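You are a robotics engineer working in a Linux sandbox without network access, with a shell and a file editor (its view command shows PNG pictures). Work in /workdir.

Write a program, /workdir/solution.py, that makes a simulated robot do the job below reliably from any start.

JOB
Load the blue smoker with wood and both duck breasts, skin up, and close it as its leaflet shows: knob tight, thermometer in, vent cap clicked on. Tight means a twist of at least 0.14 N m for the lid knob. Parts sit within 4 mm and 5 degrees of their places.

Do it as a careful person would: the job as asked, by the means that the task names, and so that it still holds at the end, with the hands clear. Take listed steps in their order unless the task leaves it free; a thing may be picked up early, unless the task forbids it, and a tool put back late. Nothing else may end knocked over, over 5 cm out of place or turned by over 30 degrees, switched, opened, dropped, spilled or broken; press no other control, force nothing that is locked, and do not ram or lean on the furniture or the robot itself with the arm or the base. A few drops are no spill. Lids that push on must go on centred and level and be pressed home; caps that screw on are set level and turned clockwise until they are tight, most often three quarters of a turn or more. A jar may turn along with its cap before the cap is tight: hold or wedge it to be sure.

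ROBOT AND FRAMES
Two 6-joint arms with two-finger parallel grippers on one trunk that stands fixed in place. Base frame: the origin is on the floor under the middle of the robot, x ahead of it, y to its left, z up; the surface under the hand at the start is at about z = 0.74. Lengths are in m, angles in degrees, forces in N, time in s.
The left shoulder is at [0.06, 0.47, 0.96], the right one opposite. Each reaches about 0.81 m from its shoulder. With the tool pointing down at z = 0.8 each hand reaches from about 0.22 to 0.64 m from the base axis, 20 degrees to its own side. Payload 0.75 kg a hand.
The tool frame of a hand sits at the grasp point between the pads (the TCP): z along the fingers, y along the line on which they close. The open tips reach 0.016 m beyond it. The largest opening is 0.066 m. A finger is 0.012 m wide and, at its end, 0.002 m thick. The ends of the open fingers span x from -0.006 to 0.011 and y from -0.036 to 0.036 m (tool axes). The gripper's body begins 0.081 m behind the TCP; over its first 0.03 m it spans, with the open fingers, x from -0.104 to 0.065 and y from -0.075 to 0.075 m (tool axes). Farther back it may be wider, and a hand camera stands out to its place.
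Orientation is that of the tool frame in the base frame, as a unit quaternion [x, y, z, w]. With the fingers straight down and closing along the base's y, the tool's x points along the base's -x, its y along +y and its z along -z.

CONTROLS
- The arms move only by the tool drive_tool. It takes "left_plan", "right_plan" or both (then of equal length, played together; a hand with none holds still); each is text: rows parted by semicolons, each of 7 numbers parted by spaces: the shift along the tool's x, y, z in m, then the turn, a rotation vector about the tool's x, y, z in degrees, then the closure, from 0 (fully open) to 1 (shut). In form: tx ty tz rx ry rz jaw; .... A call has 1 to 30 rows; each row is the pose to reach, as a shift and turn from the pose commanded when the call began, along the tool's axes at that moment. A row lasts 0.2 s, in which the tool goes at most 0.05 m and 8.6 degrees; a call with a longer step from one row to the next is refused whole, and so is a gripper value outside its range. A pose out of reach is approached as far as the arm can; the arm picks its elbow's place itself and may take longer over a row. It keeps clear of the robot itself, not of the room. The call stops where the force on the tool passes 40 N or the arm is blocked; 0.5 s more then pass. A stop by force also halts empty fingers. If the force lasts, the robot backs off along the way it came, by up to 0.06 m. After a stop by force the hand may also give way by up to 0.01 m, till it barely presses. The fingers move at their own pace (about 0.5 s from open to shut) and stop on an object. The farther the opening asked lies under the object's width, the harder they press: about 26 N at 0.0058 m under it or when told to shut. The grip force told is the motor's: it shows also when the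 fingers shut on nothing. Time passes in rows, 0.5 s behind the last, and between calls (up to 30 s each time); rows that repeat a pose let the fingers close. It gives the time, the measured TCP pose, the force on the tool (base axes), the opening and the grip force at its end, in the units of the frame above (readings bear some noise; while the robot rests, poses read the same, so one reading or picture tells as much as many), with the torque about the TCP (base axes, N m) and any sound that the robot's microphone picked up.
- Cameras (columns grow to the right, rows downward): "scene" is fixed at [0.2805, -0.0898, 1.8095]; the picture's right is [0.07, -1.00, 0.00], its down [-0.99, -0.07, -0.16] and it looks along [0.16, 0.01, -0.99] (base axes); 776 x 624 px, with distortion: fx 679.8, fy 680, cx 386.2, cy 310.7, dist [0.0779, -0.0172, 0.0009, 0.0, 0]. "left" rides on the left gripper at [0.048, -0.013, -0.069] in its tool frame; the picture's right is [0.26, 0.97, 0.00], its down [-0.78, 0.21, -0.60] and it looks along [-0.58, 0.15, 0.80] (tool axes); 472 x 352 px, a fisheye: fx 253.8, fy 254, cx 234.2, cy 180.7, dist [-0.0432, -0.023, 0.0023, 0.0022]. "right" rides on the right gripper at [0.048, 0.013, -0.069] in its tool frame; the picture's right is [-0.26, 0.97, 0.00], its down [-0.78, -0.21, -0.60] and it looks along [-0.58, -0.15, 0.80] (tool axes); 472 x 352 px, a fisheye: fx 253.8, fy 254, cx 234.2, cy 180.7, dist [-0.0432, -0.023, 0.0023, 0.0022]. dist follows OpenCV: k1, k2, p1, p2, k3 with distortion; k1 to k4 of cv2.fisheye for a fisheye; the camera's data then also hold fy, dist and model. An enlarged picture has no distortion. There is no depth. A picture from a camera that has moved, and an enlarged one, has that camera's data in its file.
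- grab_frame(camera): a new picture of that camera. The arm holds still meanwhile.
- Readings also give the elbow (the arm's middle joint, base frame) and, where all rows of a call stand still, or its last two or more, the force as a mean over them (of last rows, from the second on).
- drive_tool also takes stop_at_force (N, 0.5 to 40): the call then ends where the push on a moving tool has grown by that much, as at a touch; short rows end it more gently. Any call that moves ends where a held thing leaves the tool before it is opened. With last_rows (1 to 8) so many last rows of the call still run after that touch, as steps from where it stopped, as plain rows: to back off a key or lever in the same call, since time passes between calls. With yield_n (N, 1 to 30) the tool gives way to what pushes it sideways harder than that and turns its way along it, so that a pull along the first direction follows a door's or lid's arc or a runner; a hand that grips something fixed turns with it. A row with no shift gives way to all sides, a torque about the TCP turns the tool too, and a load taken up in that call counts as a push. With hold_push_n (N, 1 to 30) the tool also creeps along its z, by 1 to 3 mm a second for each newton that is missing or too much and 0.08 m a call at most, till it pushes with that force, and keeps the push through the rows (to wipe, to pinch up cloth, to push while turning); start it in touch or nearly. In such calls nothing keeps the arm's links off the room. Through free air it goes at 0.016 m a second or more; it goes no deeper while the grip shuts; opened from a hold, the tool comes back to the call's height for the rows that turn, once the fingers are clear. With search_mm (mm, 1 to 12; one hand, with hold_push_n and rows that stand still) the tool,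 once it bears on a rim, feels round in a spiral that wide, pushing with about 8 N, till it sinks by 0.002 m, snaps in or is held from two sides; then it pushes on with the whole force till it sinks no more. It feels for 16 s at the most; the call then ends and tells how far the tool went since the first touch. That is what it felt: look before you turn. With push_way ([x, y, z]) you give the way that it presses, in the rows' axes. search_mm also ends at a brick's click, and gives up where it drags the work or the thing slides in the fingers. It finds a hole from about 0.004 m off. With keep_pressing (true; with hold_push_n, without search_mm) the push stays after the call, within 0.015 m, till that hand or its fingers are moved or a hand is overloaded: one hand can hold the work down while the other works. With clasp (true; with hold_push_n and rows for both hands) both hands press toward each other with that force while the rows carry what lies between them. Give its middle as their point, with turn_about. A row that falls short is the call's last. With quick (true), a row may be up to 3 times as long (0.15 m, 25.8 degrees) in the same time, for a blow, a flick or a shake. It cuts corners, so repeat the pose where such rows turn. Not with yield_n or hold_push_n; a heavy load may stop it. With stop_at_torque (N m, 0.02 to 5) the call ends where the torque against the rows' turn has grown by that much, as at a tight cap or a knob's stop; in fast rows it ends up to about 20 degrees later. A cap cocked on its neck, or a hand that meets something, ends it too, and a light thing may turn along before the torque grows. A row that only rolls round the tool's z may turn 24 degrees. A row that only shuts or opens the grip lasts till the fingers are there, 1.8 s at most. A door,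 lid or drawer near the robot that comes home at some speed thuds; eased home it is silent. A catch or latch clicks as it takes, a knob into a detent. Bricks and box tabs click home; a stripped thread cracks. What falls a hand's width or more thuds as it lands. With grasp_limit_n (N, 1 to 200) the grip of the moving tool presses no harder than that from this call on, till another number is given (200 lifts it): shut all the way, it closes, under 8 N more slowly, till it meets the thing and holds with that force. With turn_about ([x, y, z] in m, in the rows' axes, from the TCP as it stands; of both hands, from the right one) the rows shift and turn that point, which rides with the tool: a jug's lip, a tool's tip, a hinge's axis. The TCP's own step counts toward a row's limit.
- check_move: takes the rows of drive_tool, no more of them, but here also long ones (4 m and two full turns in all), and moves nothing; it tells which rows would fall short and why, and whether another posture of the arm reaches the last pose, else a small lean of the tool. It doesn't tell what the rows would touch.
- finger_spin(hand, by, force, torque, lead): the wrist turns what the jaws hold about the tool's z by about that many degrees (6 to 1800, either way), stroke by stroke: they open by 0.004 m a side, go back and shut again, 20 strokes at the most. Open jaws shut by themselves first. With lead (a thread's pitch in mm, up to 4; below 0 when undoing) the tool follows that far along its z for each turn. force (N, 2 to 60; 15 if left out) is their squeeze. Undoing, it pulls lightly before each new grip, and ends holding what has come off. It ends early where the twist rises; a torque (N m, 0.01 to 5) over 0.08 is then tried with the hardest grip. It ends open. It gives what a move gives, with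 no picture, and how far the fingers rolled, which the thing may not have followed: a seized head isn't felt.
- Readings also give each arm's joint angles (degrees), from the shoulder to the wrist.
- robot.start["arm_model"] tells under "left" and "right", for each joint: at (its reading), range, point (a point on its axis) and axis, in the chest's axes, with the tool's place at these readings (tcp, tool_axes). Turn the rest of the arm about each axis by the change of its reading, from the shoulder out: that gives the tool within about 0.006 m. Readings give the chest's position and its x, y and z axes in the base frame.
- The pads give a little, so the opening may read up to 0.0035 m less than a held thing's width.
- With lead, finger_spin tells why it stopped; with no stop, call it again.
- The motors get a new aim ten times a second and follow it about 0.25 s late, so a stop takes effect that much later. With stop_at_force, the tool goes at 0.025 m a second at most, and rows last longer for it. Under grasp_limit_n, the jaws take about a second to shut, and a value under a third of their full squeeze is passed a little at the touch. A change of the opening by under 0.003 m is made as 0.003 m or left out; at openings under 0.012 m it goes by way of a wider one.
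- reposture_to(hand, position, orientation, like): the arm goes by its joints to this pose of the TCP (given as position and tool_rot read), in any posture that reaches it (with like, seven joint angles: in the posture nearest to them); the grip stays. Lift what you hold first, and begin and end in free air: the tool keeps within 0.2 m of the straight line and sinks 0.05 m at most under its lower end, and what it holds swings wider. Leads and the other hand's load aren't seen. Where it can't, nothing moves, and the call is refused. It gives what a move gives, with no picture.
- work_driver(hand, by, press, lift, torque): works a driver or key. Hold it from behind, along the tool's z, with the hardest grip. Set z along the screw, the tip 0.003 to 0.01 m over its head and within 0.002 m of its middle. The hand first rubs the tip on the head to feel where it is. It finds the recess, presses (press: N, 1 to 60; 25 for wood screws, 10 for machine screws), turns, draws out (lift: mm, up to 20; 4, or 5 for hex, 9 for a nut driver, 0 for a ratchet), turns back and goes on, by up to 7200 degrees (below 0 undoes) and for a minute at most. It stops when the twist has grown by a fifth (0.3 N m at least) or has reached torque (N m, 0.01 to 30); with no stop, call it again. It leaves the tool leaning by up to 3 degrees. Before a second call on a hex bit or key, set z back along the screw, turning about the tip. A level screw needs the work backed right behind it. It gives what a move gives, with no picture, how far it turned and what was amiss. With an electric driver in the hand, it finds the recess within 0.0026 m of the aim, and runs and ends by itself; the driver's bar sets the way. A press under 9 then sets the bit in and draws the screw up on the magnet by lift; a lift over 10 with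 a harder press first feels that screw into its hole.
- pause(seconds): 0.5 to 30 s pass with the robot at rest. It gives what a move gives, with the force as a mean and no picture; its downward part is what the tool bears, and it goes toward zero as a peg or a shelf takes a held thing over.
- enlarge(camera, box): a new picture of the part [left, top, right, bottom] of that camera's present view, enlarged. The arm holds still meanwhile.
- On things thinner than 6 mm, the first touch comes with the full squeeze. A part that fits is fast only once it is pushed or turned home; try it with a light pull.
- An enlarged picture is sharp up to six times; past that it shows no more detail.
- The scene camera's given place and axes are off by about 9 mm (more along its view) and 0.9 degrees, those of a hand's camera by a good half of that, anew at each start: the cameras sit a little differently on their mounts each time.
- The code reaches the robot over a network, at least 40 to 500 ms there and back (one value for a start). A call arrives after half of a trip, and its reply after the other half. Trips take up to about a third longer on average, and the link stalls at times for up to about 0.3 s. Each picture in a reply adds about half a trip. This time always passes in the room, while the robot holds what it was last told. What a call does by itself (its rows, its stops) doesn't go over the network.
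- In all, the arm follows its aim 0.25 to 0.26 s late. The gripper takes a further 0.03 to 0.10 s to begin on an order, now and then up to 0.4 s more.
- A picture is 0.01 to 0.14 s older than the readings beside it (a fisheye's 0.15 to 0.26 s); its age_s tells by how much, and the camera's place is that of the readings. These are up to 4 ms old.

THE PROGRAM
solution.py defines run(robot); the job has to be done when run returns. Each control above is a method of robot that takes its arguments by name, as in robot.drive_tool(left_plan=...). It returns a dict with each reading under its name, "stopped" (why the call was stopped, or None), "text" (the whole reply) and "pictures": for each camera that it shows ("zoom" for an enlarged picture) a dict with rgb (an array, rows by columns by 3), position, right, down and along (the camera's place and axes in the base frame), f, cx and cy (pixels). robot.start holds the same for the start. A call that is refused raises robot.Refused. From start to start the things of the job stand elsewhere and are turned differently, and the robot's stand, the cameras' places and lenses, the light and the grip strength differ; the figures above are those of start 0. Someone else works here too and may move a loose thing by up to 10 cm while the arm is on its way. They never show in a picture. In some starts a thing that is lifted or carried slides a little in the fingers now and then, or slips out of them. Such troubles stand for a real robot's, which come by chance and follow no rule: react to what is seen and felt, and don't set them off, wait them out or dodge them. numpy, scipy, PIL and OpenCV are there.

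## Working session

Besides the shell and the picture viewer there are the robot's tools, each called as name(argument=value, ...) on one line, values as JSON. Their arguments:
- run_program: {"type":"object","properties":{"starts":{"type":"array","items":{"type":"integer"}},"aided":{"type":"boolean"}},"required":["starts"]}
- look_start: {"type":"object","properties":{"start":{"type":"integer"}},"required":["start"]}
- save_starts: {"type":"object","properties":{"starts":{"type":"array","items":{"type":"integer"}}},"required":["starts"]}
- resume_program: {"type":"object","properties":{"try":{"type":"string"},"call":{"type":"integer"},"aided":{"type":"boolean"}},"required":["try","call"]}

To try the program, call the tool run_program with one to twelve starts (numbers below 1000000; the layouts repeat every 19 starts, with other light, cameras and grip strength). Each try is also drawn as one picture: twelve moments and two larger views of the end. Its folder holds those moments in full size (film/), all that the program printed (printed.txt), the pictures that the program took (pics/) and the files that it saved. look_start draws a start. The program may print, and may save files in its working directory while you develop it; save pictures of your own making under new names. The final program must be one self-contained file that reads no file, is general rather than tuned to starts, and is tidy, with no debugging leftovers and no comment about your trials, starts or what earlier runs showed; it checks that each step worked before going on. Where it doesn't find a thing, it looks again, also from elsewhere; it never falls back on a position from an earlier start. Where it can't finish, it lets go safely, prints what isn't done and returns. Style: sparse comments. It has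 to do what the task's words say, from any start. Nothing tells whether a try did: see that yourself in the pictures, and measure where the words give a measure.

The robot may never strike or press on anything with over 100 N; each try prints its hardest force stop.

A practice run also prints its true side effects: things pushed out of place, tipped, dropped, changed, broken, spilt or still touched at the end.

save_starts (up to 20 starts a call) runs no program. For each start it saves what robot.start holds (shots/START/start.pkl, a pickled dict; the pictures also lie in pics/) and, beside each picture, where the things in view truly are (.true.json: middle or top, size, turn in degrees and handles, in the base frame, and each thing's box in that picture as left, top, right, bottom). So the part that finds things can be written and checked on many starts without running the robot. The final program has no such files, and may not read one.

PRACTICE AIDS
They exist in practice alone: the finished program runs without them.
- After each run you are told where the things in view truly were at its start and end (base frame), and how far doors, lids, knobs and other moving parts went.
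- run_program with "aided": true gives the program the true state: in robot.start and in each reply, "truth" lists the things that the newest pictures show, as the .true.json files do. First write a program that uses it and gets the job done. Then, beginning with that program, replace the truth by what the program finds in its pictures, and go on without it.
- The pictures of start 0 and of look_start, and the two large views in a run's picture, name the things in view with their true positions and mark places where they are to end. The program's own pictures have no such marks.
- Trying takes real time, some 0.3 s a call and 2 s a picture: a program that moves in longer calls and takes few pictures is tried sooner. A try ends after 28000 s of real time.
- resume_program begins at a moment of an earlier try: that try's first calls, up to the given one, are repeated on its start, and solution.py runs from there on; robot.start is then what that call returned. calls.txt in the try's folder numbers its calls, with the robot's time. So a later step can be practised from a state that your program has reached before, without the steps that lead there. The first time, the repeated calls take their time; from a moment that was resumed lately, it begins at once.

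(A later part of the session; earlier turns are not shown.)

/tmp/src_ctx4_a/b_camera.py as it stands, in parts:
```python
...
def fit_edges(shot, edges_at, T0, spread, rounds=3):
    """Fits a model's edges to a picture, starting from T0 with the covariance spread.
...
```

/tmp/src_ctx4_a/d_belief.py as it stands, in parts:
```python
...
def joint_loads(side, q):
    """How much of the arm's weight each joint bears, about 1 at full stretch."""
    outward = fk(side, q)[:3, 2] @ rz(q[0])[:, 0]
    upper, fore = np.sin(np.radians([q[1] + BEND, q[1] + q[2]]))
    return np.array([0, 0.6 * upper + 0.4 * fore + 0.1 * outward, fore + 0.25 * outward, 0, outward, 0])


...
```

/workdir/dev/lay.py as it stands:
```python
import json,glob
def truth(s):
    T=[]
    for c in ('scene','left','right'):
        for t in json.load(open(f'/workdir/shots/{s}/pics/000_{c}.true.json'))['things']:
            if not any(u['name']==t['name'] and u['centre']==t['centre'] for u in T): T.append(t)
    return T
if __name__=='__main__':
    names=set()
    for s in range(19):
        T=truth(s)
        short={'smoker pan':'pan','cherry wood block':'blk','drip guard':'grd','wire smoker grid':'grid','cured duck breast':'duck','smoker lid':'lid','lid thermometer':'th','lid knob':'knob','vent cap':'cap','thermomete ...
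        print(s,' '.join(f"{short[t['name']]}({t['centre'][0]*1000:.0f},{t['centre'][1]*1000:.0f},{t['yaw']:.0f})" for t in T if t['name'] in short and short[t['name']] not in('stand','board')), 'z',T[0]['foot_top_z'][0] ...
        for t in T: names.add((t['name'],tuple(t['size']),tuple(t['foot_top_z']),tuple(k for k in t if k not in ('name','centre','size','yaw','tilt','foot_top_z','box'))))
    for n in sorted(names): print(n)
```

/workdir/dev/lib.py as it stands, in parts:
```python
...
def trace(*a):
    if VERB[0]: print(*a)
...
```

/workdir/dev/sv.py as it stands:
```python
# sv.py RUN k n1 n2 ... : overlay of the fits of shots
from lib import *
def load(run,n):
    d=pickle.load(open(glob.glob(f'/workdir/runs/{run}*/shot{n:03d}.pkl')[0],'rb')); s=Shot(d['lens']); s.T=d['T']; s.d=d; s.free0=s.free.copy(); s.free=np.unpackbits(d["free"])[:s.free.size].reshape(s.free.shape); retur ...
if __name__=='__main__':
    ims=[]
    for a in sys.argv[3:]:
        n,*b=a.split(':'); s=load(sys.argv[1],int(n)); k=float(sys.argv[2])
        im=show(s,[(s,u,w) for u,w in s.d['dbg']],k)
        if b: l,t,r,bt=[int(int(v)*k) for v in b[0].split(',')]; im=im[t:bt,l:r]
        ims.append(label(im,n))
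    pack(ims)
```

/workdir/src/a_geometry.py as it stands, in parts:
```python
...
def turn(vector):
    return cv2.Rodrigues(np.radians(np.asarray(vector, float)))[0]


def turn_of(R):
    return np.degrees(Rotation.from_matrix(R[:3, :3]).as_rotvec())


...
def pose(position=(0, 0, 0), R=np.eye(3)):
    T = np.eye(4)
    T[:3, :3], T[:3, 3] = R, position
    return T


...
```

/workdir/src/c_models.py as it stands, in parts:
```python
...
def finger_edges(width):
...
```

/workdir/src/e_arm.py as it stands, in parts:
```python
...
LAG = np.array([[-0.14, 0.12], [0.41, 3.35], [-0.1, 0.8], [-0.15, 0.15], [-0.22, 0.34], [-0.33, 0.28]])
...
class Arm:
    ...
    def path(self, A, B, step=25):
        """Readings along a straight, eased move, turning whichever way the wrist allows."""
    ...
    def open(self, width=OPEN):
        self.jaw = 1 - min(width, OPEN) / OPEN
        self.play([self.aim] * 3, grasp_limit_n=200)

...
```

View /workdir/dev/v.png

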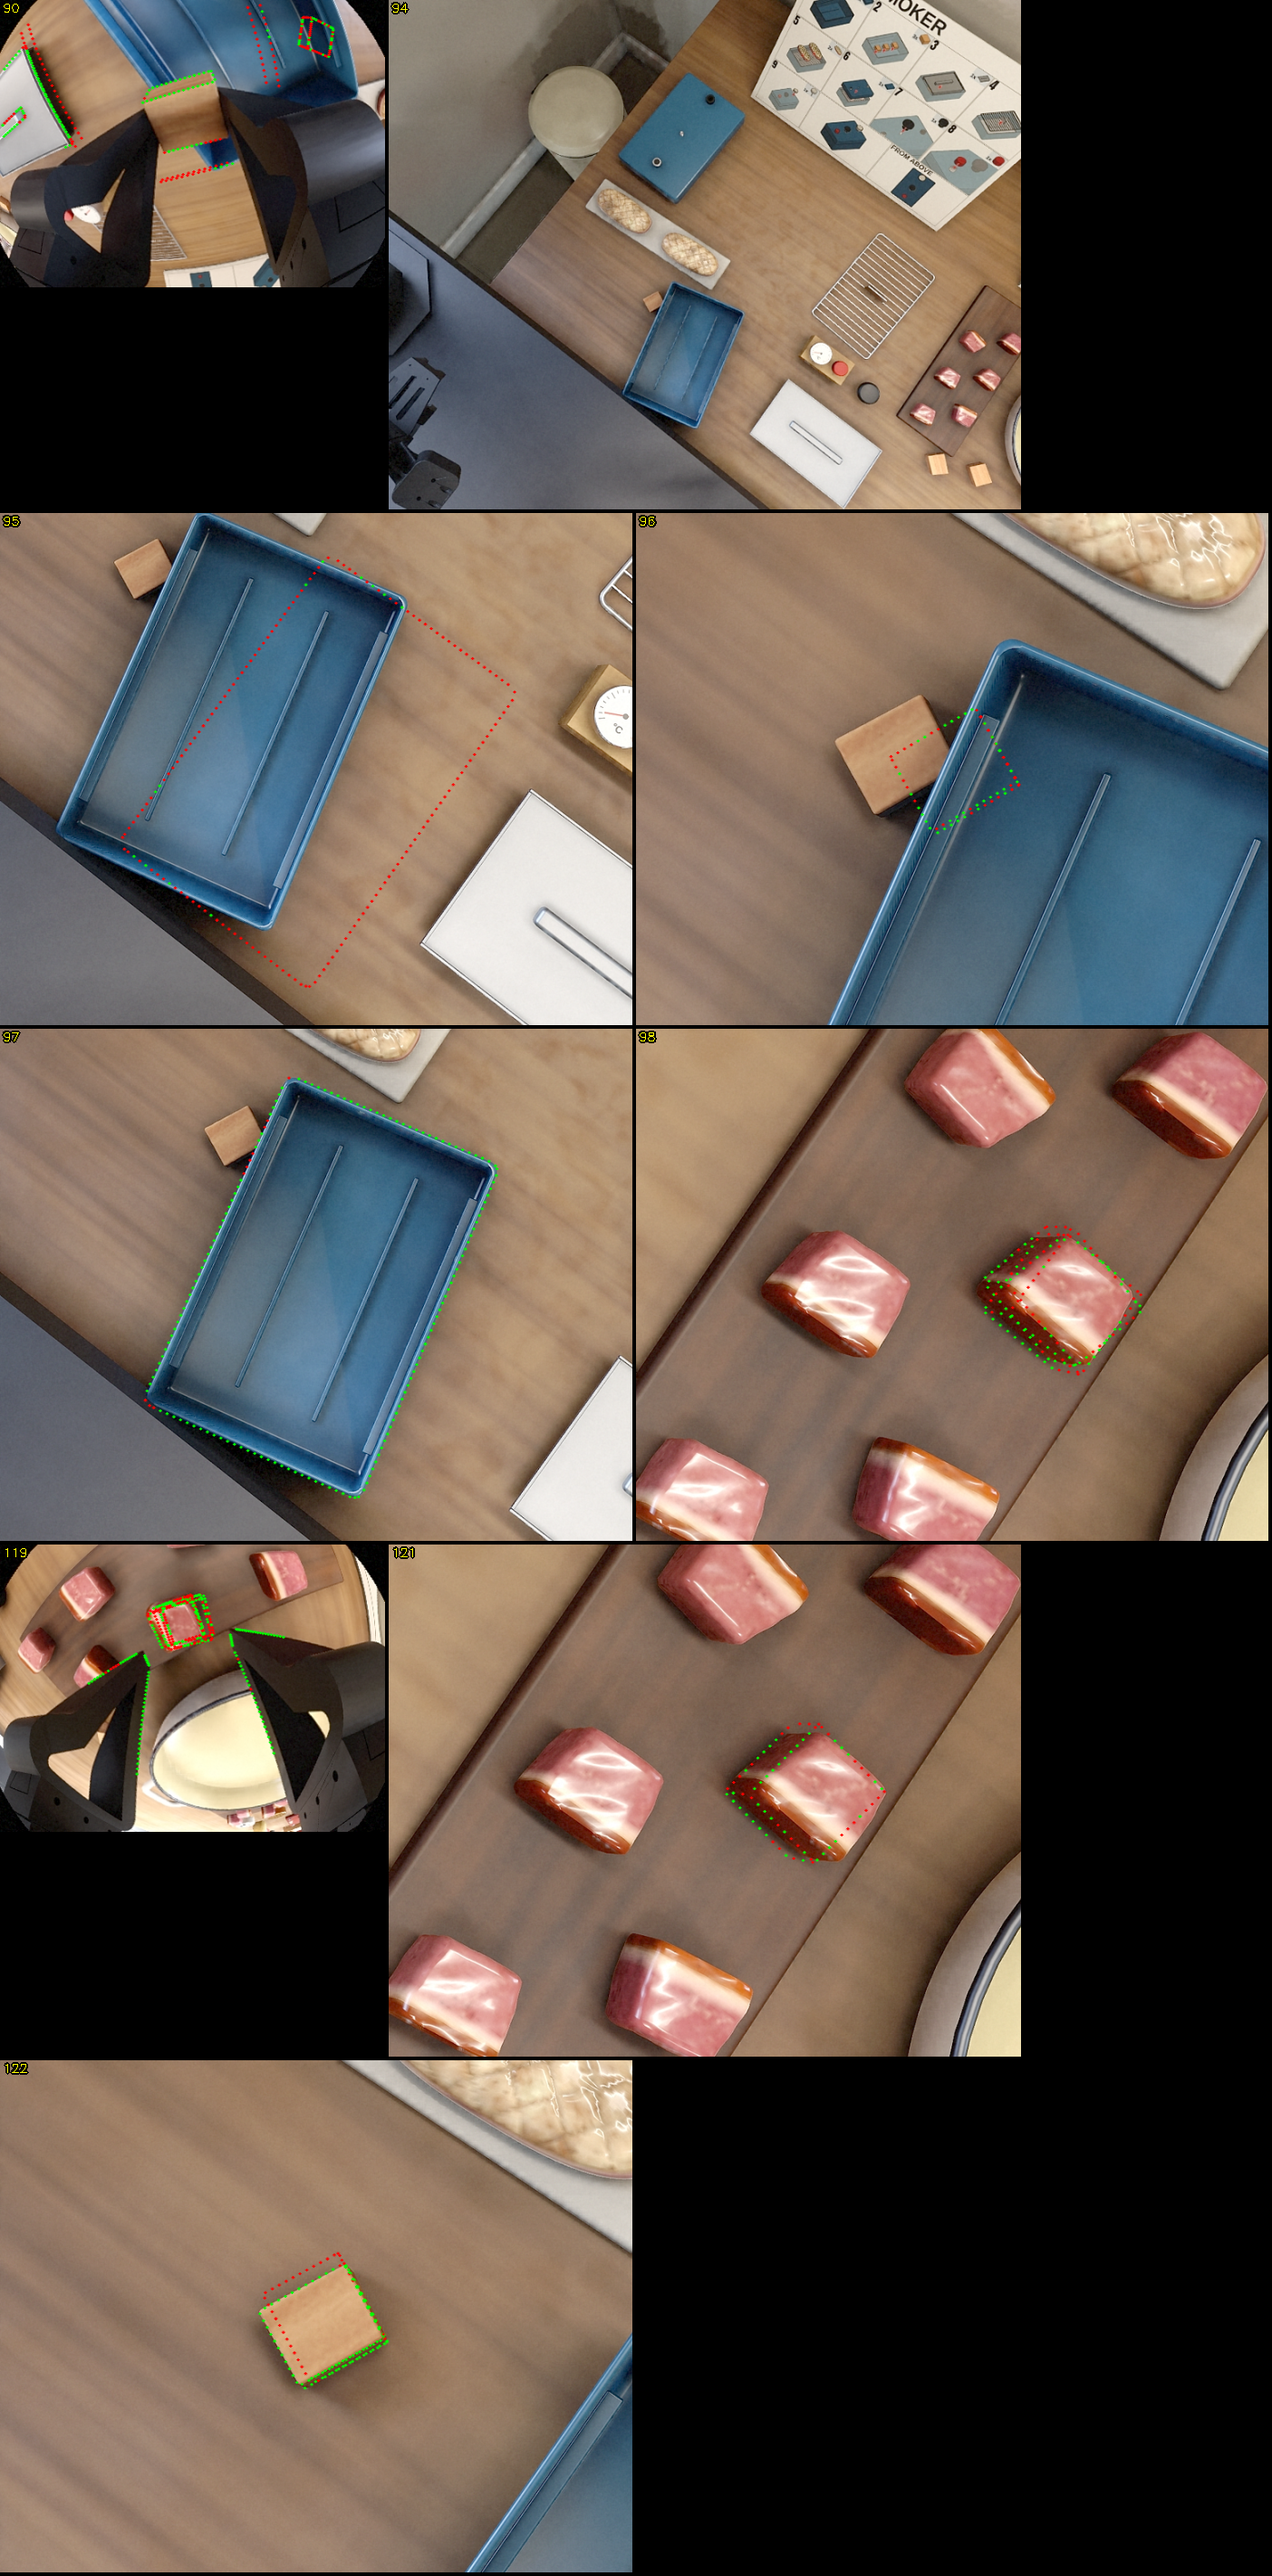

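```bash
cd /workdir && awk '$1>=467 && $1<=590' runs/029_start2/trace.txt | grep -E "AUDIT duck|grasp miss|GRASP|look left|limit_n': 5" | sed -E 's/ +/ /g' | cut -c1-130 | grep -B3 -A1 -E "grasp miss" | grep -v "^--"; grep -E "AUDIT guard" runs/029_start2/trace.txt | sed -n '8,40p' | sed -E 's/ +/ /g' | cut -c1-130
```

```text
474 look left #158 at [435.7 266.7 791.3] q [-22.6 28.9 105.7 -18.4 42.6 79.2]
480 look left #159 at [436.8 265.7 770.9] q [-22.6 31.7 106.2 -19.9 38.7 80.9]
480 AUDIT duck 1 vs world err [ 2.7 -2.3 -0. ] yaw -0.7 tilt est 0.0 true 0 
480 grasp miss [ 0.5 -0. 1.9 -0.6 -0.5 0.3]
481 play left 5 dev [ 0.1 -0.9 0. -0.6 0.5 0.4] F [-5.5 2.1 19.8] w 54.3 {'grasp_limit_n': 5} 
495 look left #166 at [436. 272.6 789.5] q [-21.6 28.7 106.8 -18.6 41.5 -99.7]
501 look left #167 at [436.9 270.4 770. ] q [-21.9 31.6 106.7 -19.3 38.7 -98.3]
501 AUDIT duck 1 vs world err [ 1.8 -0.6 -0.2] yaw -0.9 tilt est 0.0 true 0 
501 grasp miss [-0.7 -0.3 3. 0. -0.2 0.9]
502 play left 5 dev [-0.1 -0.7 -0.3 0.3 -0.1 -0.1] F [-5.8 2.6 15.3] w 61.5 {'grasp_limit_n': 5} 
516 look left #174 at [436.7 120.3 791.3] q [-37.1 39.2 86.5 -20.3 45.8 62.4]
523 look left #175 at [437.2 120.3 771.1] q [-36.9 41.5 86.9 -21.9 42.8 63.5]
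523 AUDIT duck 2 vs world err [-0.2 -0.2 0. ] yaw -0.7 tilt est 0.0 true 0 
523 grasp miss [-0.5 0.6 1.9 -0.3 -0.2 0.9]
524 play left 5 dev [-0.2 -0.5 0.1 -0.5 -0.1 0.1] F [ 0.8 -2. 12.9] w 48.3 {'grasp_limit_n': 5} 
561 look left #192 at [438.3 261.7 788.8] q [-28.1 30.7 102.5 -2.3 44.5 61.2]
568 look left #193 at [439.7 260.4 768.5] q [-28.1 33.4 102.6 -2.5 41.2 61.4]
568 AUDIT duck 1 vs world err [ 0.9 -0.1 -0.2] yaw 0.4 tilt est 0.0 true 0 
568 grasp miss [-0.1 0.3 1.1 -0.1 -0.2 0.1]
569 play left 5 dev [-0. 0. 0. 0.1 -0.2 0.2] F [ 3.3 -2.9 7.9] w 62.1 {'grasp_limit_n': 5} 
581 look left #198 at [440.1 260.6 790.7] q [-27.4 31.6 100.1 -4.3 48. 63.6]
588 look left #199 at [441.7 258.5 770.1] q [-27.5 34.8 99.1 -4.4 46.1 64.2]
588 AUDIT duck 1 vs world err [ 0.2 -0.5 -0.3] yaw 0.4 tilt est 0.0 true 0 
588 grasp miss [ 0.8 -1. 2.5 0.1 0.1 -0.6]
589 play left 5 dev [ 0. -0.8 -0.2 0.1 -0.5 0.2] F [ 4.2 -1.5 13.4] w 48.9 {'grasp_limit_n': 5} 
334 AUDIT guard vs pan err [ 0.6 -0.2 -4.7] yaw 1.3 tilt est 1.0 true 1 true rel [ 4. -2.1 79.5] yaw 179.0
336 AUDIT guard vs pan err [ 0.4 -0.5 -4.8] yaw 0.8 tilt est 0.4 true 2 true rel [-0.1 -3. 81.5] yaw 179.0
337 AUDIT guard vs pan err [ 0.5 -0.6 -4.8] yaw 0.7 tilt est 0.4 true 2 true rel [-0.1 -3. 81.5] yaw 179.0
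343 AUDIT guard vs pan err [ 0.3 1.4 -2.7] yaw -0.5 tilt est 0.9 true 2 true rel [-1. 1. 16.5] yaw 179.0
344 AUDIT guard vs pan err [ 0.4 1.4 -2.6] yaw -0.4 tilt est 1.0 true 2 true rel [-1. 1. 16.5] yaw 179.0
347 AUDIT guard vs pan err [ 1.1 1.6 -2.5] yaw -1.0 tilt est 1.3 true 3 true rel [ 1. -1. 12.5] yaw -179.0
348 AUDIT guard vs pan err [ 1. 1.6 -2.5] yaw -1.0 tilt est 1.3 true 3 true rel [ 1. -1. 12.5] yaw -179.0
352 AUDIT guard vs pan err [ 1.3 2.1 -2. ] yaw -0.3 tilt est 1.6 true 2 true rel [ 3. -1.1 6.5] yaw -180.0
353 AUDIT guard vs pan err [ 1.4 2. -2. ] yaw -0.4 tilt est 1.6 true 2 true rel [ 3. -1.1 6.5] yaw -180.0
357 AUDIT guard vs pan err [ 2.2 0.9 -0.2] yaw -1.0 tilt est 0.1 true 0 true rel [ 2. -1. 3.5] yaw -180.0
361 AUDIT guard vs pan err [ 0.2 -0.5 -0.2] yaw 0.6 tilt est 0.1 true 0 true rel [ 2. -1. 3.5] yaw -180.0
374 AUDIT guard vs world err [ 2.2 -2. 0.5] yaw 0.0 tilt est 0.2 true 0 
382 AUDIT guard vs pan err [ 1. -0.6 0.4] yaw 0.8 tilt est 0.1 true 0 true rel [-2. 1. 79.5] yaw -1.0
383 AUDIT guard vs pan err [ 0.8 -0.1 1.6] yaw 0.7 tilt est 0.0 true 0 true rel [-2. 1. 78.5] yaw -1.0
385 AUDIT guard vs pan err [ 0.2 0.1 -0.4] yaw 0.1 tilt est 0.4 true 1 true rel [-0. -1. 75.5] yaw 0.0
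386 AUDIT guard vs pan err [ 0.2 0.1 -0.4] yaw 0.1 tilt est 0.4 true 1 true rel [-0. -1. 75.5] yaw 0.0
391 AUDIT guard vs pan err [-0.5 -0.2 -0.3] yaw 0.4 tilt est 0.1 true 0 true rel [ 0. 2. 10.5] yaw 0.0
392 AUDIT guard vs pan err [ 0.2 -0.3 -0.4] yaw 0.4 tilt est 0.0 true 0 true rel [ 0. 2. 10.5] yaw 0.0
396 AUDIT guard vs pan err [ 0.7 -0.3 -0.2] yaw 0.2 tilt est 0.2 true 0 true rel [-2. 0. 11.5] yaw 0.0
397 AUDIT guard vs pan err [ 0.9 -0.3 -0.2] yaw 0.2 tilt est 0.2 true 0 true rel [-2. 0. 11.5] yaw 0.0
401 AUDIT guard vs pan err [ 0.2 0.2 -0.6] yaw 1.0 tilt est 0.9 true 1 true rel [3. 0.9 8.5] yaw -1.0
402 AUDIT guard vs pan err [ 0.2 0.1 -0.6] yaw 0.9 tilt est 0.9 true 1 true rel [3. 0.9 8.5] yaw -1.0
405 AUDIT guard vs pan err [ 0.9 -0.2 0. ] yaw 0.2 tilt est 0.2 true 1 true rel [-3. 0.1 7.5] yaw 0.0
406 AUDIT guard vs pan err [ 0.9 -0.3 0. ] yaw 0.2 tilt est 0.2 true 1 true rel [-3. 0.1 7.5] yaw 0.0
411 AUDIT guard vs pan err [ 0.7 -0.2 -0.2] yaw 0.1 tilt est 0.4 true 1 true rel [-0. -1. 9.5] yaw 0.0
412 AUDIT guard vs pan err [ 0.8 -0.2 -0.2] yaw 0.1 tilt est 0.4 true 1 true rel [-0. -1. 9.5] yaw 0.0
416 AUDIT guard vs pan err [ 1.4 -0.1 -0.4] yaw 0.9 tilt est 0.8 true 1 true rel [-2. 0. 5.5] yaw -1.0
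417 AUDIT guard vs pan err [ 1.3 -0.1 -0.4] yaw 0.9 tilt est 0.8 true 1 true rel [-2. 0. 5.5] yaw -1.0
421 AUDIT guard vs pan err [ 1.8 -0.8 -0. ] yaw 1.0 tilt est 0.2 true 0 true rel [-2. 1. 3.5] yaw -1.0
425 AUDIT guard vs pan err [ 0.4 -0.8 -0. ] yaw 0.9 tilt est 0.2 true 0 true rel [-2. 1. 3.5] yaw -1.0
```

```bash
cd /workdir && awk '$1>=386 && $1<=416' runs/029_start2/trace.txt | grep -E "play|miss" | grep -v lowered | sed -E 's/ +/ /g' | paste - - | sed -E 's/play right//; s/F \[[^]]*\] w [0-9.]+ \{\}//' | cut -c1-170; cd dev; python3 sv.py 029_start2 1.0 158 159 167
```

```text
387  13 dev [-0.1 0.7 -0.3 0.2 0.5 -0.4]  	387 miss [-0.6 1.4 1.6 0.1 0.2 0.1] q [ 0. -0. -0.3 0.3 0.3 -0.1] way [0 0 0 1 1 0]
388  3 dev [ 0.1 0.5 0.1 0.3 -0.1 -0.3]  	388 miss [-1.1 -1. -0.8 0. 0.1 -0.2] q [ 0. -0.1 0.4 0.1 -0.3 0.2] way [1 0 0 1 0 0]
389  3 dev [ 0. 0.7 0.2 0.4 0.1 -0.2]  	389 miss [ 1.1 0.5 -1.3 0.3 -0.1 0.2] q [-0.1 0.1 0. 0.1 -0.4 -0.3] way [1 0 0 1 1 1]
390  3 dev [-0.2 2.7 0.3 0.2 -0.5 -0.6]  	390 miss [ 1.4 0.2 -0. 0.2 -0.3 0.3] q [-0.1 -0.1 0.1 -0.2 -0.4 -0.3] way [0 1 0 1 0 0]
393  3 dev [-0.2 2.7 0.3 0.1 -0.2 -0.4]  	393 miss [-0.9 -0.9 0.2 -0.2 0.2 -0.3] q [-0. -0.1 0.1 0.1 0.3 0.2] way [0 1 0 0 0 0]
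394  3 dev [-0.2 2.6 0.3 0.2 0.5 0.1]  	394 miss [-0.2 -1.3 0.4 -0.4 0. -0.2] q [ 0. -0. -0. -0.2 0.4 0.3] way [0 1 0 1 1 1]
395  3 dev [-0.1 2.6 0.3 -0.1 0.2 0.1]  	395 miss [ 0.6 1.4 0.5 0.2 -0.4 0.2] q [ 0.1 -0. -0.1 -0.3 -0.3 0. ] way [0 1 0 0 1 1]
398  3 dev [ 0.2 2.6 0.3 -0.3 -0.3 0. ]  	398 miss [ 0.3 0.3 0.3 0. -0.2 0.3] q [ 0.1 -0. 0. -0.2 -0.1 -0.1] way [1 1 0 0 0 1]
399  3 dev [ 0.2 2.5 0.2 -0.1 -0.1 -0.2]  	399 miss [-0.3 -0.2 0.4 -0. 0.2 -0.3] q [-0. -0. -0. 0.2 0.2 0.2] way [1 1 0 0 0 0]
400  3 dev [-0. 0.8 0.2 -0.1 0.5 0.1]  	400 miss [ 1.3 -2.6 -2.5 -0.6 0.1 -0.1] q [-0.2 0.3 -0. -0.2 0.3 -0. ] way [1 0 0 1 1 1]
403  4 dev [-0.2 0.9 0.2 -0.1 0.3 0. ]  	403 miss [ 0.5 0.5 -0.1 0.2 -0.1 0.1] q [-0. 0. -0. 0. -0.2 -0.1] way [0 0 0 0 1 1]
404  4 dev [-0.2 0.4 0.2 -0.1 0.2 -0.2]  	404 miss [ 0.7 2.2 3.4 0.6 -0.4 0.2] q [ 0.1 -0.4 0. -0. -0.3 -0.1] way [0 0 0 0 1 0]
407  4 dev [ 0.1 2.6 0.3 -0.1 -0.1 -0.1]  	407 miss [-1.7 -2.9 -1.7 -0.4 0.3 -0.1] q [-0. -0.1 0.6 0. 0.1 0.1] way [1 1 0 0 0 0]
408  4 dev [ 0.1 2.6 0.3 -0.1 0.2 0.3]  	408 miss [ 0.6 0.7 0. 0.2 -0.1 -0.1] q [-0. -0. 0. -0. -0.3 0.1] way [1 1 0 0 1 1]
409  3 dev [ 0.1 2.7 0.4 -0.1 0.2 0.4]  	409 miss [-1. -1.8 -1.3 -0.5 0.2 -0.1] q [ 0. 0.1 0.1 -0. 0.3 0.1] way [1 1 0 0 0 1]
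410  3 dev [0.1 2.7 0.4 0. 0.3 0.2]  	410 miss [-0.1 0. 0.5 0. 0.1 0.1] q [-0. -0.1 -0. 0.1 0.1 -0.2] way [1 1 0 0 1 1]
413  3 dev [ 0.1 0.7 0.3 -0.1 0.2 0.1]  	413 miss [ 0.7 0.8 1.8 0.2 -0.2 -0.1] q [ 0. -0.2 -0. -0.1 -0.1 0.2] way [1 0 0 0 1 0]
414  4 dev [ 0.1 0.6 0.3 -0.2 0.3 0.4]  	414 miss [ 0.7 0.7 2.2 0.2 -0.2 -0.1] q [-0. -0.2 -0. -0.1 -0. 0.2] way [1 0 0 0 1 1]
415  3 dev [ 0.1 0.4 0.3 -0.2 0.1 0.3]  	415 miss [ 1.3 1.7 4.1 0.6 -0.4 -0.1] q [-0. -0.5 -0. -0. -0.2 0.1] way [1 0 0 0 1 1]
```

View /workdir/dev/v.png

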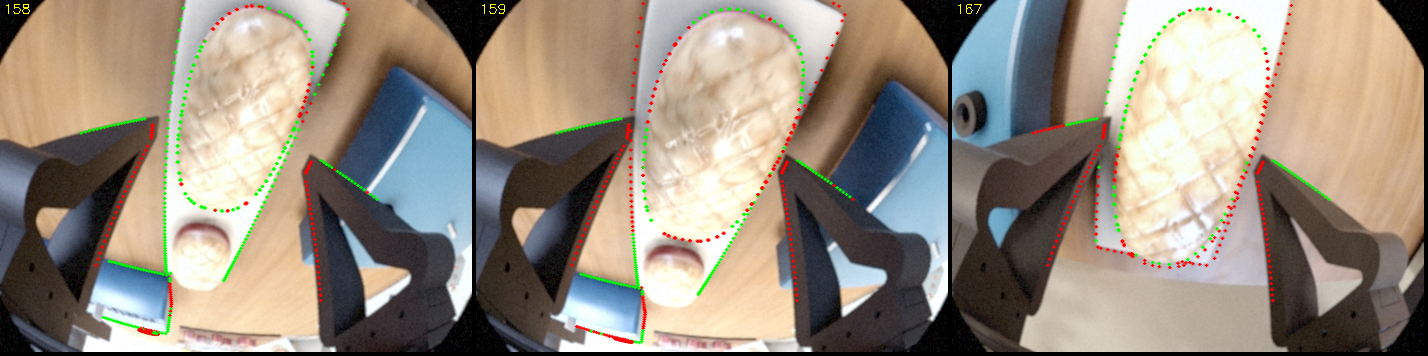

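```bash
cd /workdir && grep -E "fit left|look left" runs/029_start2/trace.txt | sed -E 's/ +/ /g' | cut -c1-110 | awk '/look/{l=$4; next} {print l, $0}' | head -24; cd dev; python3 - <<'EOF'
from lib import *
from sv import load
for run in ('029_start2','029_start4','028_start0','028_start1'):
    fs=sorted(glob.glob(f'/workdir/runs/{run}/state*.pkl')); d=pickle.load(open(fs[-1],'rb'))
    for side in ('left','right'):
        v=d['belief']['value']; print(run,side,v[(side,'mount')][:3,3], v[(side,'tool')][:3,3], v[(side,'zero')], v[(side,'flex')])
EOF
```

```text
#38 109 fit left ok 0.81 85 [ 1. -0.8 0.9 0.1 -0.1 0.1] sd [4. 4. 4. 0.4 0.4 0.4]
#39 111 fit left ok 0.81 85 [ 0. 0. 0.2 0.1 -0. 0.1] sd [1.2 0.2 0.6 0.3 0.3 0.3]
#40 113 fit left ok 0.85 89 [ 0.1 -0. -0. 0. -0.1 0. ] sd [0.9 0.2 0.4 0.2 0.3 0.3]
#41 119 fit left ok 0.85 89 [ 0. -0.1 -0.1 0. 0. 0. ] sd [0.8 0.2 0.4 0.2 0.2 0.3]
#42 126 fit left ok 0.88 93 [ 0. 0.1 -0.1 -0. -0. -0. ] sd [0.7 0.2 0.3 0.2 0.2 0.3]
#98 311 fit left BAD 0.59 63 [ 0.1 -0. -0.1 0. 0. 0. ] sd [0.2 0.2 0.7 0.2 0.2 0.3]
#99 313 fit left ok 0.62 65 [ 0. 0.1 -0.3 0. 0. 0. ] sd [0.2 0.2 0.6 0.2 0.2 0.3]
#100 315 fit left ok 0.65 68 [-0. 0.1 -0.2 0. 0. 0. ] sd [0.2 0.2 0.6 0.2 0.2 0.2]
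#101 321 fit left ok 0.75 78 [-0.1 0.1 -0.1 0. 0. -0. ] sd [0.2 0.2 0.6 0.2 0.2 0.2]
#115 357 fit left ok 0.79 83 [ 0.1 0. -0.1 -0. 0. 0. ] sd [0.2 0.2 0.5 0.2 0.2 0.2]
#156 470 fit left BAD 0.38 40 [-0. -0.1 -0. -0. 0. -0.2] sd [0.2 0.3 0.4 0.2 0.1 0.2]
#157 472 fit left BAD 0.38 40 [-0. -0. -0. 0. 0. -0.2] sd [0.2 0.3 0.4 0.2 0.1 0.2]
#158 474 fit left BAD 0.34 38 [-0. 0. -0. 0. 0. -0.1] sd [0.2 0.3 0.4 0.2 0.1 0.2]
#159 480 fit left BAD 0.34 36 [-0. 0. -0. 0. 0. -0.1] sd [0.2 0.3 0.4 0.2 0.1 0.2]
#164 491 fit left BAD 0.36 40 [ 0. -0. -0. -0. -0.1 -0.2] sd [0.2 0.2 0.5 0.2 0.2 0.2]
#165 493 fit left BAD 0.3 32 [ 0. 0. -0. 0. -0.1 -0.2] sd [0.2 0.2 0.5 0.2 0.2 0.2]
#166 495 fit left BAD 0.28 28 [ 0. 0. -0. -0. -0.1 -0.1] sd [0.2 0.2 0.5 0.2 0.2 0.2]
#167 501 fit left BAD 0.29 31 [ 0. 0. -0. -0. -0.1 -0.2] sd [0.2 0.2 0.5 0.2 0.2 0.2]
#172 512 fit left BAD 0.37 39 [-0. -0.1 -0. -0. -0. -0.2] sd [0.2 0.3 0.4 0.2 0.1 0.2]
#173 514 fit left BAD 0.39 41 [-0. -0. -0. 0. -0. -0.2] sd [0.2 0.3 0.4 0.2 0.1 0.2]
#174 516 fit left BAD 0.38 40 [-0. -0. -0. 0. 0. -0.2] sd [0.2 0.3 0.4 0.2 0.1 0.2]
#175 523 fit left BAD 0.38 40 [-0. -0. -0. 0. 0. -0.2] sd [0.2 0.3 0.4 0.2 0.1 0.2]
#185 548 fit left BAD 0.34 37 [-0. -0.1 -0. -0. -0. -0.1] sd [0.2 0.3 0.4 0.2 0.1 0.2]
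#190 557 fit left BAD 0.39 41 [-0. -0. -0. 0. 0.1 -0.2] sd [0.2 0.2 0.4 0.2 0.1 0.2]
029_start2 left [ 49.2 -11.5 -71.9] [ 1.8 -0.4 -6.2] [-1.6  0.2 -0.2  4.5  0.2 -1. ] [ 0.   0.2 -0.1  0.   0.   0. ]
029_start2 right [ 44.6  12.2 -63.4] [ 0.7  0.2 -0.1] [ 0.6 -0.1  0.4 -2.2 -0.1  3.1] [ 0.   0.  -0.   0.   0.1  0. ]
029_start4 left [ 56.9 -13.2 -70.4] [ 0.5  0.7 -1.8] [ 1.1 -0.1  0.  -1.9  1.2  2.1] [ 0.   0.1 -0.1  0.  -0.8  0. ]
029_start4 right [ 43.2  12.7 -74. ] [ 0.4  0.2 -0.3] [ 0.4  0.3 -0.2 -0.8  0.   0.5] [ 0.  -0.2 -0.1  0.  -0.2  0. ]
028_start0 left [ 47.8 -12.6 -70. ] [0. 0. 0.] [0. 0. 0. 0. 0. 0.] [0. 0. 0. 0. 0. 0.]
028_start0 right [ 51.8  16.5 -70.9] [ 0.7  0.5 -0.7] [ 0.6  0.1 -0.  -1.8  0.5 -5. ] [ 0.   0.  -0.1  0.  -0.2  0. ]
028_start1 left [ 49.3 -10.4 -69.6] [ 0.6 -0.1 -0.5] [-0.1  0.2 -0.3  0.1  1.  -1.2] [ 0.   0.1 -0.5  0.   0.1  0. ]
028_start1 right [ 50.2  16.2 -72.8] [ 0.5  0.1 -0.1] [ 0.3 -0.8  1.1 -1.1 -0.9 -0.7] [ 0.   0.7 -0.6  0.  -0.2  0. ]
```

```bash
cd /workdir/dev && cat > f3.py <<'EOF'
from lib import *
from sv import load
import re
def shots(run):
    for l in open(glob.glob(f'/workdir/runs/{run}/trace.txt')[0]):
        m=re.match(r'\d+ look (\w+) #(\d+)',l)
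        if m: last=(m[1],int(m[2]))
        if re.match(r'\d+   fit (left|right) ',l): yield last
for run in sys.argv[1:]:
  rows={}
  for side,n in shots(run):
    try: s=load(run,n)
    except IndexError: continue
    k=0 if side=='left' else 1; w=s.d['arms'][k][1]; key=(side,int(round(w/8)*8))
    if len(rows.get(key,[]))>=6: continue
    s.free=s.free0; sg=1-2*k
    axes = np.c_[[0.256 * sg, 0.9667, 0], [-0.7756, 0.2054 * sg, -0.5969], [-0.577, 0.1528 * sg, 0.8023]]
    M=pose([47.8,-12.6*sg,-70],turn(turn_of(axes))); s.T=M
    st,inf,sh,c=fit_edges(s,lambda T:finger_edges(w),np.eye(4),np.diag([4,4,4,.1,.1,.1])**2,4)
    if sh>.6: rows.setdefault(key,[]).append(np.r_[w,M[:3,3]-st[:3],sh*100])
  for key in sorted(rows): r=np.array(rows[key]); print(run,key[0],len(r),r.mean(0),'sd',r.std(0)[:4])
EOF
python3 f3.py 029_start2 029_start4 028_start1
```

```text
029_start2 left 1 [  9.9  49.  -11.9 -70.1  90.3] sd [0. 0. 0. 0.]
029_start2 left 6 [ 18.   49.2 -11.7 -70.4  82.1] sd [2.3 0.4 0.3 1.3]
029_start2 left 4 [ 25.9  48.6 -11.3 -68.9  83.7] sd [0.1 0.1 0.  0.2]
029_start2 left 4 [ 31.8  50.8 -12.5 -74.4  95.8] sd [0.  0.4 0.1 1.1]
029_start2 left 2 [ 57.   50.2 -11.5 -72.8  71.4] sd [0.3 1.2 1.1 2.5]
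029_start2 left 6 [ 66.   51.5 -12.6 -76.6  79.3] sd [0.  0.1 0.  0.4]
029_start2 right 4 [  9.9  46.9  12.4 -67.4  82.2] sd [0.3 0.5 0.2 1.2]
029_start2 right 6 [ 18.8  46.   12.4 -65.7  70.7] sd [1.  0.7 0.5 1.7]
029_start2 right 4 [ 23.4  45.8  12.2 -65.2  87.8] sd [0.  0.1 0.1 0.4]
029_start2 right 6 [ 32.4  45.3  12.  -63.4  83. ] sd [0.  0.2 0.1 0.6]
029_start2 right 6 [ 39.3  45.5  12.1 -64.1  82.2] sd [2.  0.3 0.1 0.7]
029_start2 right 6 [ 47.1  45.3  12.  -63.9  92.1] sd [1.9 0.1 0.1 0.4]
029_start2 right 4 [ 52.2  45.2  12.  -63.6  96.1] sd [0.  0.1 0.  0.2]
029_start2 right 4 [ 60.   45.   12.  -63.2  85.9] sd [0.  0.1 0.  0.2]
029_start4 left 1 [  9.9  55.8 -12.7 -67.8  94.7] sd [0. 0. 0. 0.]
029_start4 left 5 [ 18.1  56.3 -12.9 -69.2  89.9] sd [2.6 0.2 0.  0.3]
029_start4 left 4 [ 26.2  56.4 -12.9 -69.8  88.1] sd [0.  0.  0.  0.1]
029_start4 left 1 [ 33.4  56.8 -13.2 -70.7  94. ] sd [0. 0. 0. 0.]
029_start4 left 5 [ 41.8  56.6 -13.1 -70.4  90.2] sd [2.3 0.1 0.  0.2]
029_start4 left 4 [ 46.7  56.6 -13.1 -70.1  96.9] sd [0. 0. 0. 0.]
029_start4 left 2 [ 57.4  56.8 -13.2 -70.7  88.5] sd [0.  0.1 0.  0.1]
029_start4 left 6 [ 66.1  56.8 -13.1 -70.7  96.2] sd [0.  0.  0.  0.1]
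029_start4 right 5 [  9.7  42.3  12.3 -73.9  89.4] sd [0.3 0.4 0.2 1. ]
029_start4 right 6 [ 19.   41.8  12.  -72.4  87.8] sd [1.  0.8 0.5 2.3]
029_start4 right 4 [ 23.2  42.5  12.4 -74.6  94.8] sd [0.  0.1 0.  0.4]
029_start4 right 6 [ 33.4  42.4  12.4 -74.3  94.6] sd [0.  0.2 0.1 0.7]
029_start4 right 6 [ 42.3  42.6  12.5 -75.   90.8] sd [0.2 0.1 0.1 0.3]
029_start4 right 6 [ 47.3  42.5  12.5 -74.7  93.5] sd [1.8 0.1 0.  0.2]
029_start4 right 6 [ 52.1  42.5  12.4 -74.5  97.4] sd [0.  0.1 0.1 0.2]
029_start4 right 6 [ 62.   42.4  12.4 -74.3  93.3] sd [2.9 0.  0.  0.2]
028_start1 left 1 [  9.2  49.  -10.3 -68.6  78.6] sd [0. 0. 0. 0.]
028_start1 left 4 [ 19.   49.3 -10.4 -69.5  95.3] sd [0.  0.1 0.  0.2]
028_start1 right 2 [  9.9  49.9  16.4 -71.5  73.2] sd [0.  0.2 0.  0.5]
028_start1 right 6 [ 19.   49.2  16.1 -69.9  90.3] sd [1.  0.4 0.3 1.1]
028_start1 right 6 [ 34.8  50.6  16.8 -73.4  87.8] sd [0.8 0.1 0.  0.4]
028_start1 right 6 [ 37.4  50.2  16.7 -72.5  94.5] sd [0.  0.1 0.  0.2]
028_start1 right 6 [ 47.4  50.2  16.7 -72.6  98. ] sd [1.8 0.1 0.  0.2]
028_start1 right 4 [ 59.8  49.9  16.7 -72.   94.4] sd [0. 0. 0. 0.]
```

```bash
cd /workdir/dev && cat > m3.py <<'EOF'
from lib import *
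np.set_printoptions(precision=2)
rows=[]
for f in sorted(glob.glob('/workdir/runs/02[89]*/moves.pkl')+glob.glob('/workdir/runs/03*/moves.pkl')):
    fh=open(f,'rb'); last={}
    while True:
        try: side,before,path,aims,q,way,asked,learn,held=pickle.load(fh)
        except EOFError: break
        if not learn or held=='pan': last={}; continue
        sc=np.ones(6); sc[1:3]=np.maximum(.2,joint_loads(side,q)[1:3])
        for j in range(6):
            if asked[j]:
                res=(q-aims[-1])[j]-LAG[j,way[j]]*sc[j]; k=(side,j,way[j])
                rows.append((j,way[j],abs(path[-1]-before)[j],res,last.get(k,(np.nan,0))[0] if last.get(k,(0,0))[1]==held else np.nan,abs(q-before)[j],held=='guard',(q-path[-1])[j], len(path))); last[k]=(res,held)
r=np.array(rows,float)
for j in range(6):
  for w in (0,1):
    for lo,hi in ((0,.3),(.3,1.2),(1.2,99)):
        s=r[(r[:,0]==j)&(r[:,1]==w)&(r[:,2]>lo)&(r[:,2]<=hi)&np.isfinite(r[:,4])&(abs(r[:,3])<1.5)]
        if len(s)>10:
            g=np.polyfit(s[:,4],s[:,3],1); print(j,w,hi,len(s),'res %.2f sd %.2f gain %.2f left %.2f | now %.2f %.2f'%(s[:,3].mean(),s[:,3].std(),g[0],(s[:,3]-np.polyval(g,s[:,4])).std(),s[:,7].mean(),s[:,7].std()))
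EOF
python3 m3.py
```

```text
0 0 0.3 170 res -0.01 sd 0.08 gain 0.41 left 0.08 | now -0.00 0.09
0 1 0.3 163 res 0.01 sd 0.08 gain 0.32 left 0.08 | now -0.02 0.10
1 0 0.3 63 res -0.15 sd 0.44 gain 1.12 left 0.16 | now -0.06 0.17
1 0 1.2 126 res -0.14 sd 0.40 gain 1.05 left 0.20 | now -0.04 0.21
1 0 99 220 res -0.03 sd 0.16 gain 0.22 left 0.16 | now 0.01 0.22
1 1 0.3 87 res -0.01 sd 0.21 gain 0.48 left 0.18 | now -0.09 0.18
1 1 1.2 19 res 0.15 sd 0.24 gain 0.66 left 0.17 | now 0.04 0.18
1 1 99 167 res 0.05 sd 0.22 gain 0.17 left 0.22 | now 0.01 0.20
2 0 0.3 33 res 0.10 sd 0.17 gain 0.31 left 0.15 | now 0.09 0.24
2 0 1.2 92 res 0.06 sd 0.24 gain 0.58 left 0.20 | now 0.06 0.22
2 0 99 79 res -0.04 sd 0.21 gain 0.33 left 0.20 | now -0.02 0.25
2 1 0.3 28 res 0.00 sd 0.18 gain 0.09 left 0.18 | now -0.03 0.23
2 1 1.2 21 res -0.05 sd 0.28 gain 0.18 left 0.28 | now -0.02 0.28
2 1 99 161 res 0.04 sd 0.27 gain 0.23 left 0.26 | now 0.05 0.32
3 0 0.3 208 res 0.08 sd 0.16 gain 0.27 left 0.16 | now 0.03 0.19
3 0 1.2 77 res -0.02 sd 0.23 gain 0.35 left 0.22 | now 0.00 0.25
3 0 99 50 res -0.06 sd 0.32 gain 0.21 left 0.32 | now -0.00 0.42
3 1 0.3 211 res -0.02 sd 0.16 gain 0.16 left 0.15 | now -0.02 0.20
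3 1 1.2 98 res 0.05 sd 0.27 gain 0.34 left 0.25 | now 0.01 0.29
3 1 99 44 res 0.01 sd 0.28 gain 0.55 left 0.23 | now 0.06 0.26
4 0 0.3 101 res 0.07 sd 0.24 gain 0.31 left 0.22 | now 0.05 0.27
4 0 1.2 46 res -0.05 sd 0.23 gain 0.23 left 0.22 | now -0.03 0.28
4 0 99 175 res 0.01 sd 0.24 gain 0.23 left 0.23 | now -0.06 0.29
4 1 0.3 145 res -0.13 sd 0.24 gain 0.54 left 0.21 | now -0.03 0.23
4 1 1.2 161 res -0.09 sd 0.22 gain 0.16 left 0.21 | now 0.01 0.29
4 1 99 228 res -0.10 sd 0.24 gain 0.31 left 0.22 | now -0.02 0.28
5 0 0.3 192 res 0.15 sd 0.23 gain 0.25 left 0.23 | now 0.05 0.25
5 0 1.2 110 res 0.09 sd 0.27 gain 0.25 left 0.26 | now 0.01 0.31
5 0 99 58 res 0.14 sd 0.29 gain 0.41 left 0.26 | now -0.02 0.34
5 1 0.3 207 res -0.17 sd 0.19 gain 0.26 left 0.18 | now -0.01 0.23
5 1 1.2 109 res -0.14 sd 0.27 gain 0.27 left 0.26 | now -0.05 0.30
5 1 99 59 res -0.03 sd 0.28 gain 0.17 left 0.28 | now 0.01 0.37
```

```bash
cd /workdir && awk '$1>=162 && $1<=170' runs/029_start2/trace.txt | grep -E "play|miss|AUDIT|fit pan" | sed -E 's/ +/ /g' | cut -c1-200; awk '$1>=238 && $1<=246' runs/029_start4/trace.txt | grep -E "play|miss|AUDIT|fit pan" | sed -E 's/ +/ /g' | cut -c1-200; cat dev/t3.py
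```

```text
162 fit pan ok 0.57 33 [-0.2 0.3 0.3 0. 0. -0.1] sd [0.7 0.8 0.8 0.4 0.3 0.4]
162 fit pan ok 0.67 44 [-0.4 -0.3 2.3 0.2 -0.1 -1.2] sd [4.6 4.7 2.3 0.7 0.6 4. ]
162 AUDIT pan vs world err [ 5.2 -6.4 -0.1] yaw -2.3 tilt est 0.1 true 0 
162 grasp miss [ 0.8 -1.4 -2. -0.2 -0.3 1.1]
163 play right 5 dev [ 0.4 0.7 0.5 -0.1 0.4 -0.4] F [-19.9 -15.3 3.5] w 3.3 {'grasp_limit_n': 200} 
164 play right 30 dev [-2. 2.1 -0.3 -0.6 -0.5 -0.6] F [18.6 7.8 0.7] w 3.6 {} 
165 play right 9 dev [-1.3 1.9 -0.1 -0.8 -0.4 0.1] F [14.3 9.4 -1.5] w 3.3 {} 
165 miss [-2. -0.9 -2.5 -0.6 0.6 0.1] q [ 0.1 0.3 -0.2 -0.3 0.6 0.5] way [0 1 0 0 1 0]
166 play right 8 dev [-1.3 2.2 -0.2 -0.3 -0.1 -0.6] F [14. 10.3 -1.3] w 3.3 {} 
166 miss [-1.2 0.2 -1.6 -0.1 0.3 0.3] q [-0. 0.3 -0.2 0.5 0.3 -0.7] way [0 1 0 0 1 0]
167 play right 3 dev [ 0. 1.2 0.4 0. -0.1 -0. ] F [1.4 4.9 0.2] w 3.3 {} 
168 play right 3 dev [ 0.1 1.3 0.4 -0.5 -0.2 0.4] F [ 1.8 -0.1 -3.1] w 10.2 {'grasp_limit_n': 200} 
169 play right 10 dev [ 0. 2.4 0.6 -0. -0.1 -0.1] F [-1.2 -1.7 -7.7] w 10.2 {} 
169 miss [ 0.3 -0.4 -1.1 -0.2 0.1 -0.1] q [-0. 0.2 -0.1 -0.2 0.1 0.2] way [0 1 1 1 0 0]
170 fit pan ok 0.98 69 [ 2.7 1.4 -0.5 -0. 0.1 0.3] sd [5.3 5.3 1.4 0.4 0.4 4. ]
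170 AUDIT pan vs world err [ 4.5 -1.4 -0. ] yaw -0.5 tilt est 0.0 true 0 
238 play right 5 dev [-0.1 3.1 0.4 0. 0.3 -0.4] F [17.4 13.8 -1.1] w 2.7 {'grasp_limit_n': 200} 
239 play right 30 dev [-1.6 2.6 -0. -0.6 -0.4 -0.2] F [16.1 11.3 -3.9] w 3.0 {} 
240 play right 8 dev [-1.1 2.6 -0.1 -0.4 -0.2 -0.1] F [13.9 11.4 -4.4] w 3.0 {} 
240 miss [-1.9 -0.2 -3.1 -0.4 0.2 0.2] q [ 0.2 0.4 -0.1 0. 0.1 -0. ] way [0 1 0 1 1 0]
241 play right 8 dev [-0.9 2.9 0.1 -0.3 -0.2 -0.2] F [12.2 15.8 -5.3] w 3.0 {} 
241 miss [-2.4 -0.9 -3.4 -0.4 0.2 0.3] q [ 0.2 0.4 0.1 0.1 -0.1 -0.2] way [0 1 0 1 1 0]
242 play right 3 dev [-0. 1.2 0.3 0.1 0. -0.2] F [3.4 5.6 0.3] w 2.7 {} 
243 play right 3 dev [-0. 1.2 0.4 0.1 -0. -0.2] F [0. 1.3 0. ] w 9.5 {'grasp_limit_n': 200} 
244 play right 10 dev [-0. 2.1 1. 0.3 -0.6 -0.6] F [-0.6 -1.6 -8.5] w 9.5 {} 
244 miss [-0.4 -0.8 -0.8 0.1 -0. 0.1] q [-0. -0.1 0.4 0.2 -0.3 -0.3] way [0 1 1 1 0 0]
245 fit pan ok 0.99 31 [-0.9 -0. 0. -0. 0. -0.6] sd [5.2 5.3 1.3 0.4 0.4 4. ]
245 AUDIT pan vs world err [1.3 0.7 0. ] yaw -0.1 tilt est 0.0 true 0 
246 play right 7 dev [ 0. 1.9 1.3 0.2 -0.7 -0.3] F [-0.8 -0.9 -9.2] w 9.5 {} 
246 miss [-0.3 -0.6 -0.3 -0. -0.1 -0.1] q [ 0.1 -0.1 0.2 -0.2 -0.2 0.3] way [0 1 1 1 0 0]
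from lib import *
from lay import truth
res={}
for st in map(int,sys.argv[1:]) if sys.argv[1:] else range(59):
    j=start_world(st); seed_truth(j,truth(st%19)); s=j.overview; j.hide_arms(s)
    for n in ('lid','pan','guard'): j.fit_thing(s,j.scene_camera,['scene'],j.things[n],.3)
    s.T=j.scene_camera(); vis={n:j.in_view(s,t) for n,t in j.things.items()}
    for sort in ('lid','pan','guard','grid','stand','duck','board','knob','block'):
        ts=[t for t in j.things.values() if t.sort==sort]; P=PATCHES[sort]; t0=time.time()
        if sort=='stand': P=P+[(c,apply(ON_STAND[n],p)) for n in ON_STAND for c,p in PATCHES[n]]
        c=search(s,sort,748 if sort=='duck' else 740,P); dt=time.time()-t0
        false=[sc for sc,T in c if all(norm((T-t.place())[:2,3])>25 for t in ts)]; f=max(false+[0.01])
        for t in ts:
            if vis[t.name]>.9:
                m=[(sc,T) for sc,T in c if norm((T-t.place())[:2,3])<25]
                sc,T=m[0] if m else (0,np.eye(4)); d=norm((T-t.place())[:2,3]); dy=abs(wrap(yaw_of(T)-yaw_of(t.place()),{'lid':360,'stand':360,'block':90,'knob':1}.get(sort,180)))
                res.setdefault(sort,[]).append((sc,f,d,dy,dt))
                if sc<f*1.15 or d>13 or dy>12: print(st,t.name,'%.2f false %.2f d %.0f yaw %.0f'%(sc,f,d,dy),[T[:2,3] for x,T in c if x==f])
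        if sort not in ('board','block'):
            for t in ts:
                if sort!='duck' or 0:
                    for so in t.kind.solids: s.hide(t.place(),so,0)
for k,v in res.items(): v=np.array(v); print(k,len(v),'score min/med %.2f %.2f false med/max %.2f %.2f d %.1f yaw %.1f t %.1f'%(v[:,0].min(),np.median(v[:,0]),np.median(v[:,1]),v[:,1].max(),np.median(v[:,2]),np.median(v[:,3]),v[:,4].mean()))
```

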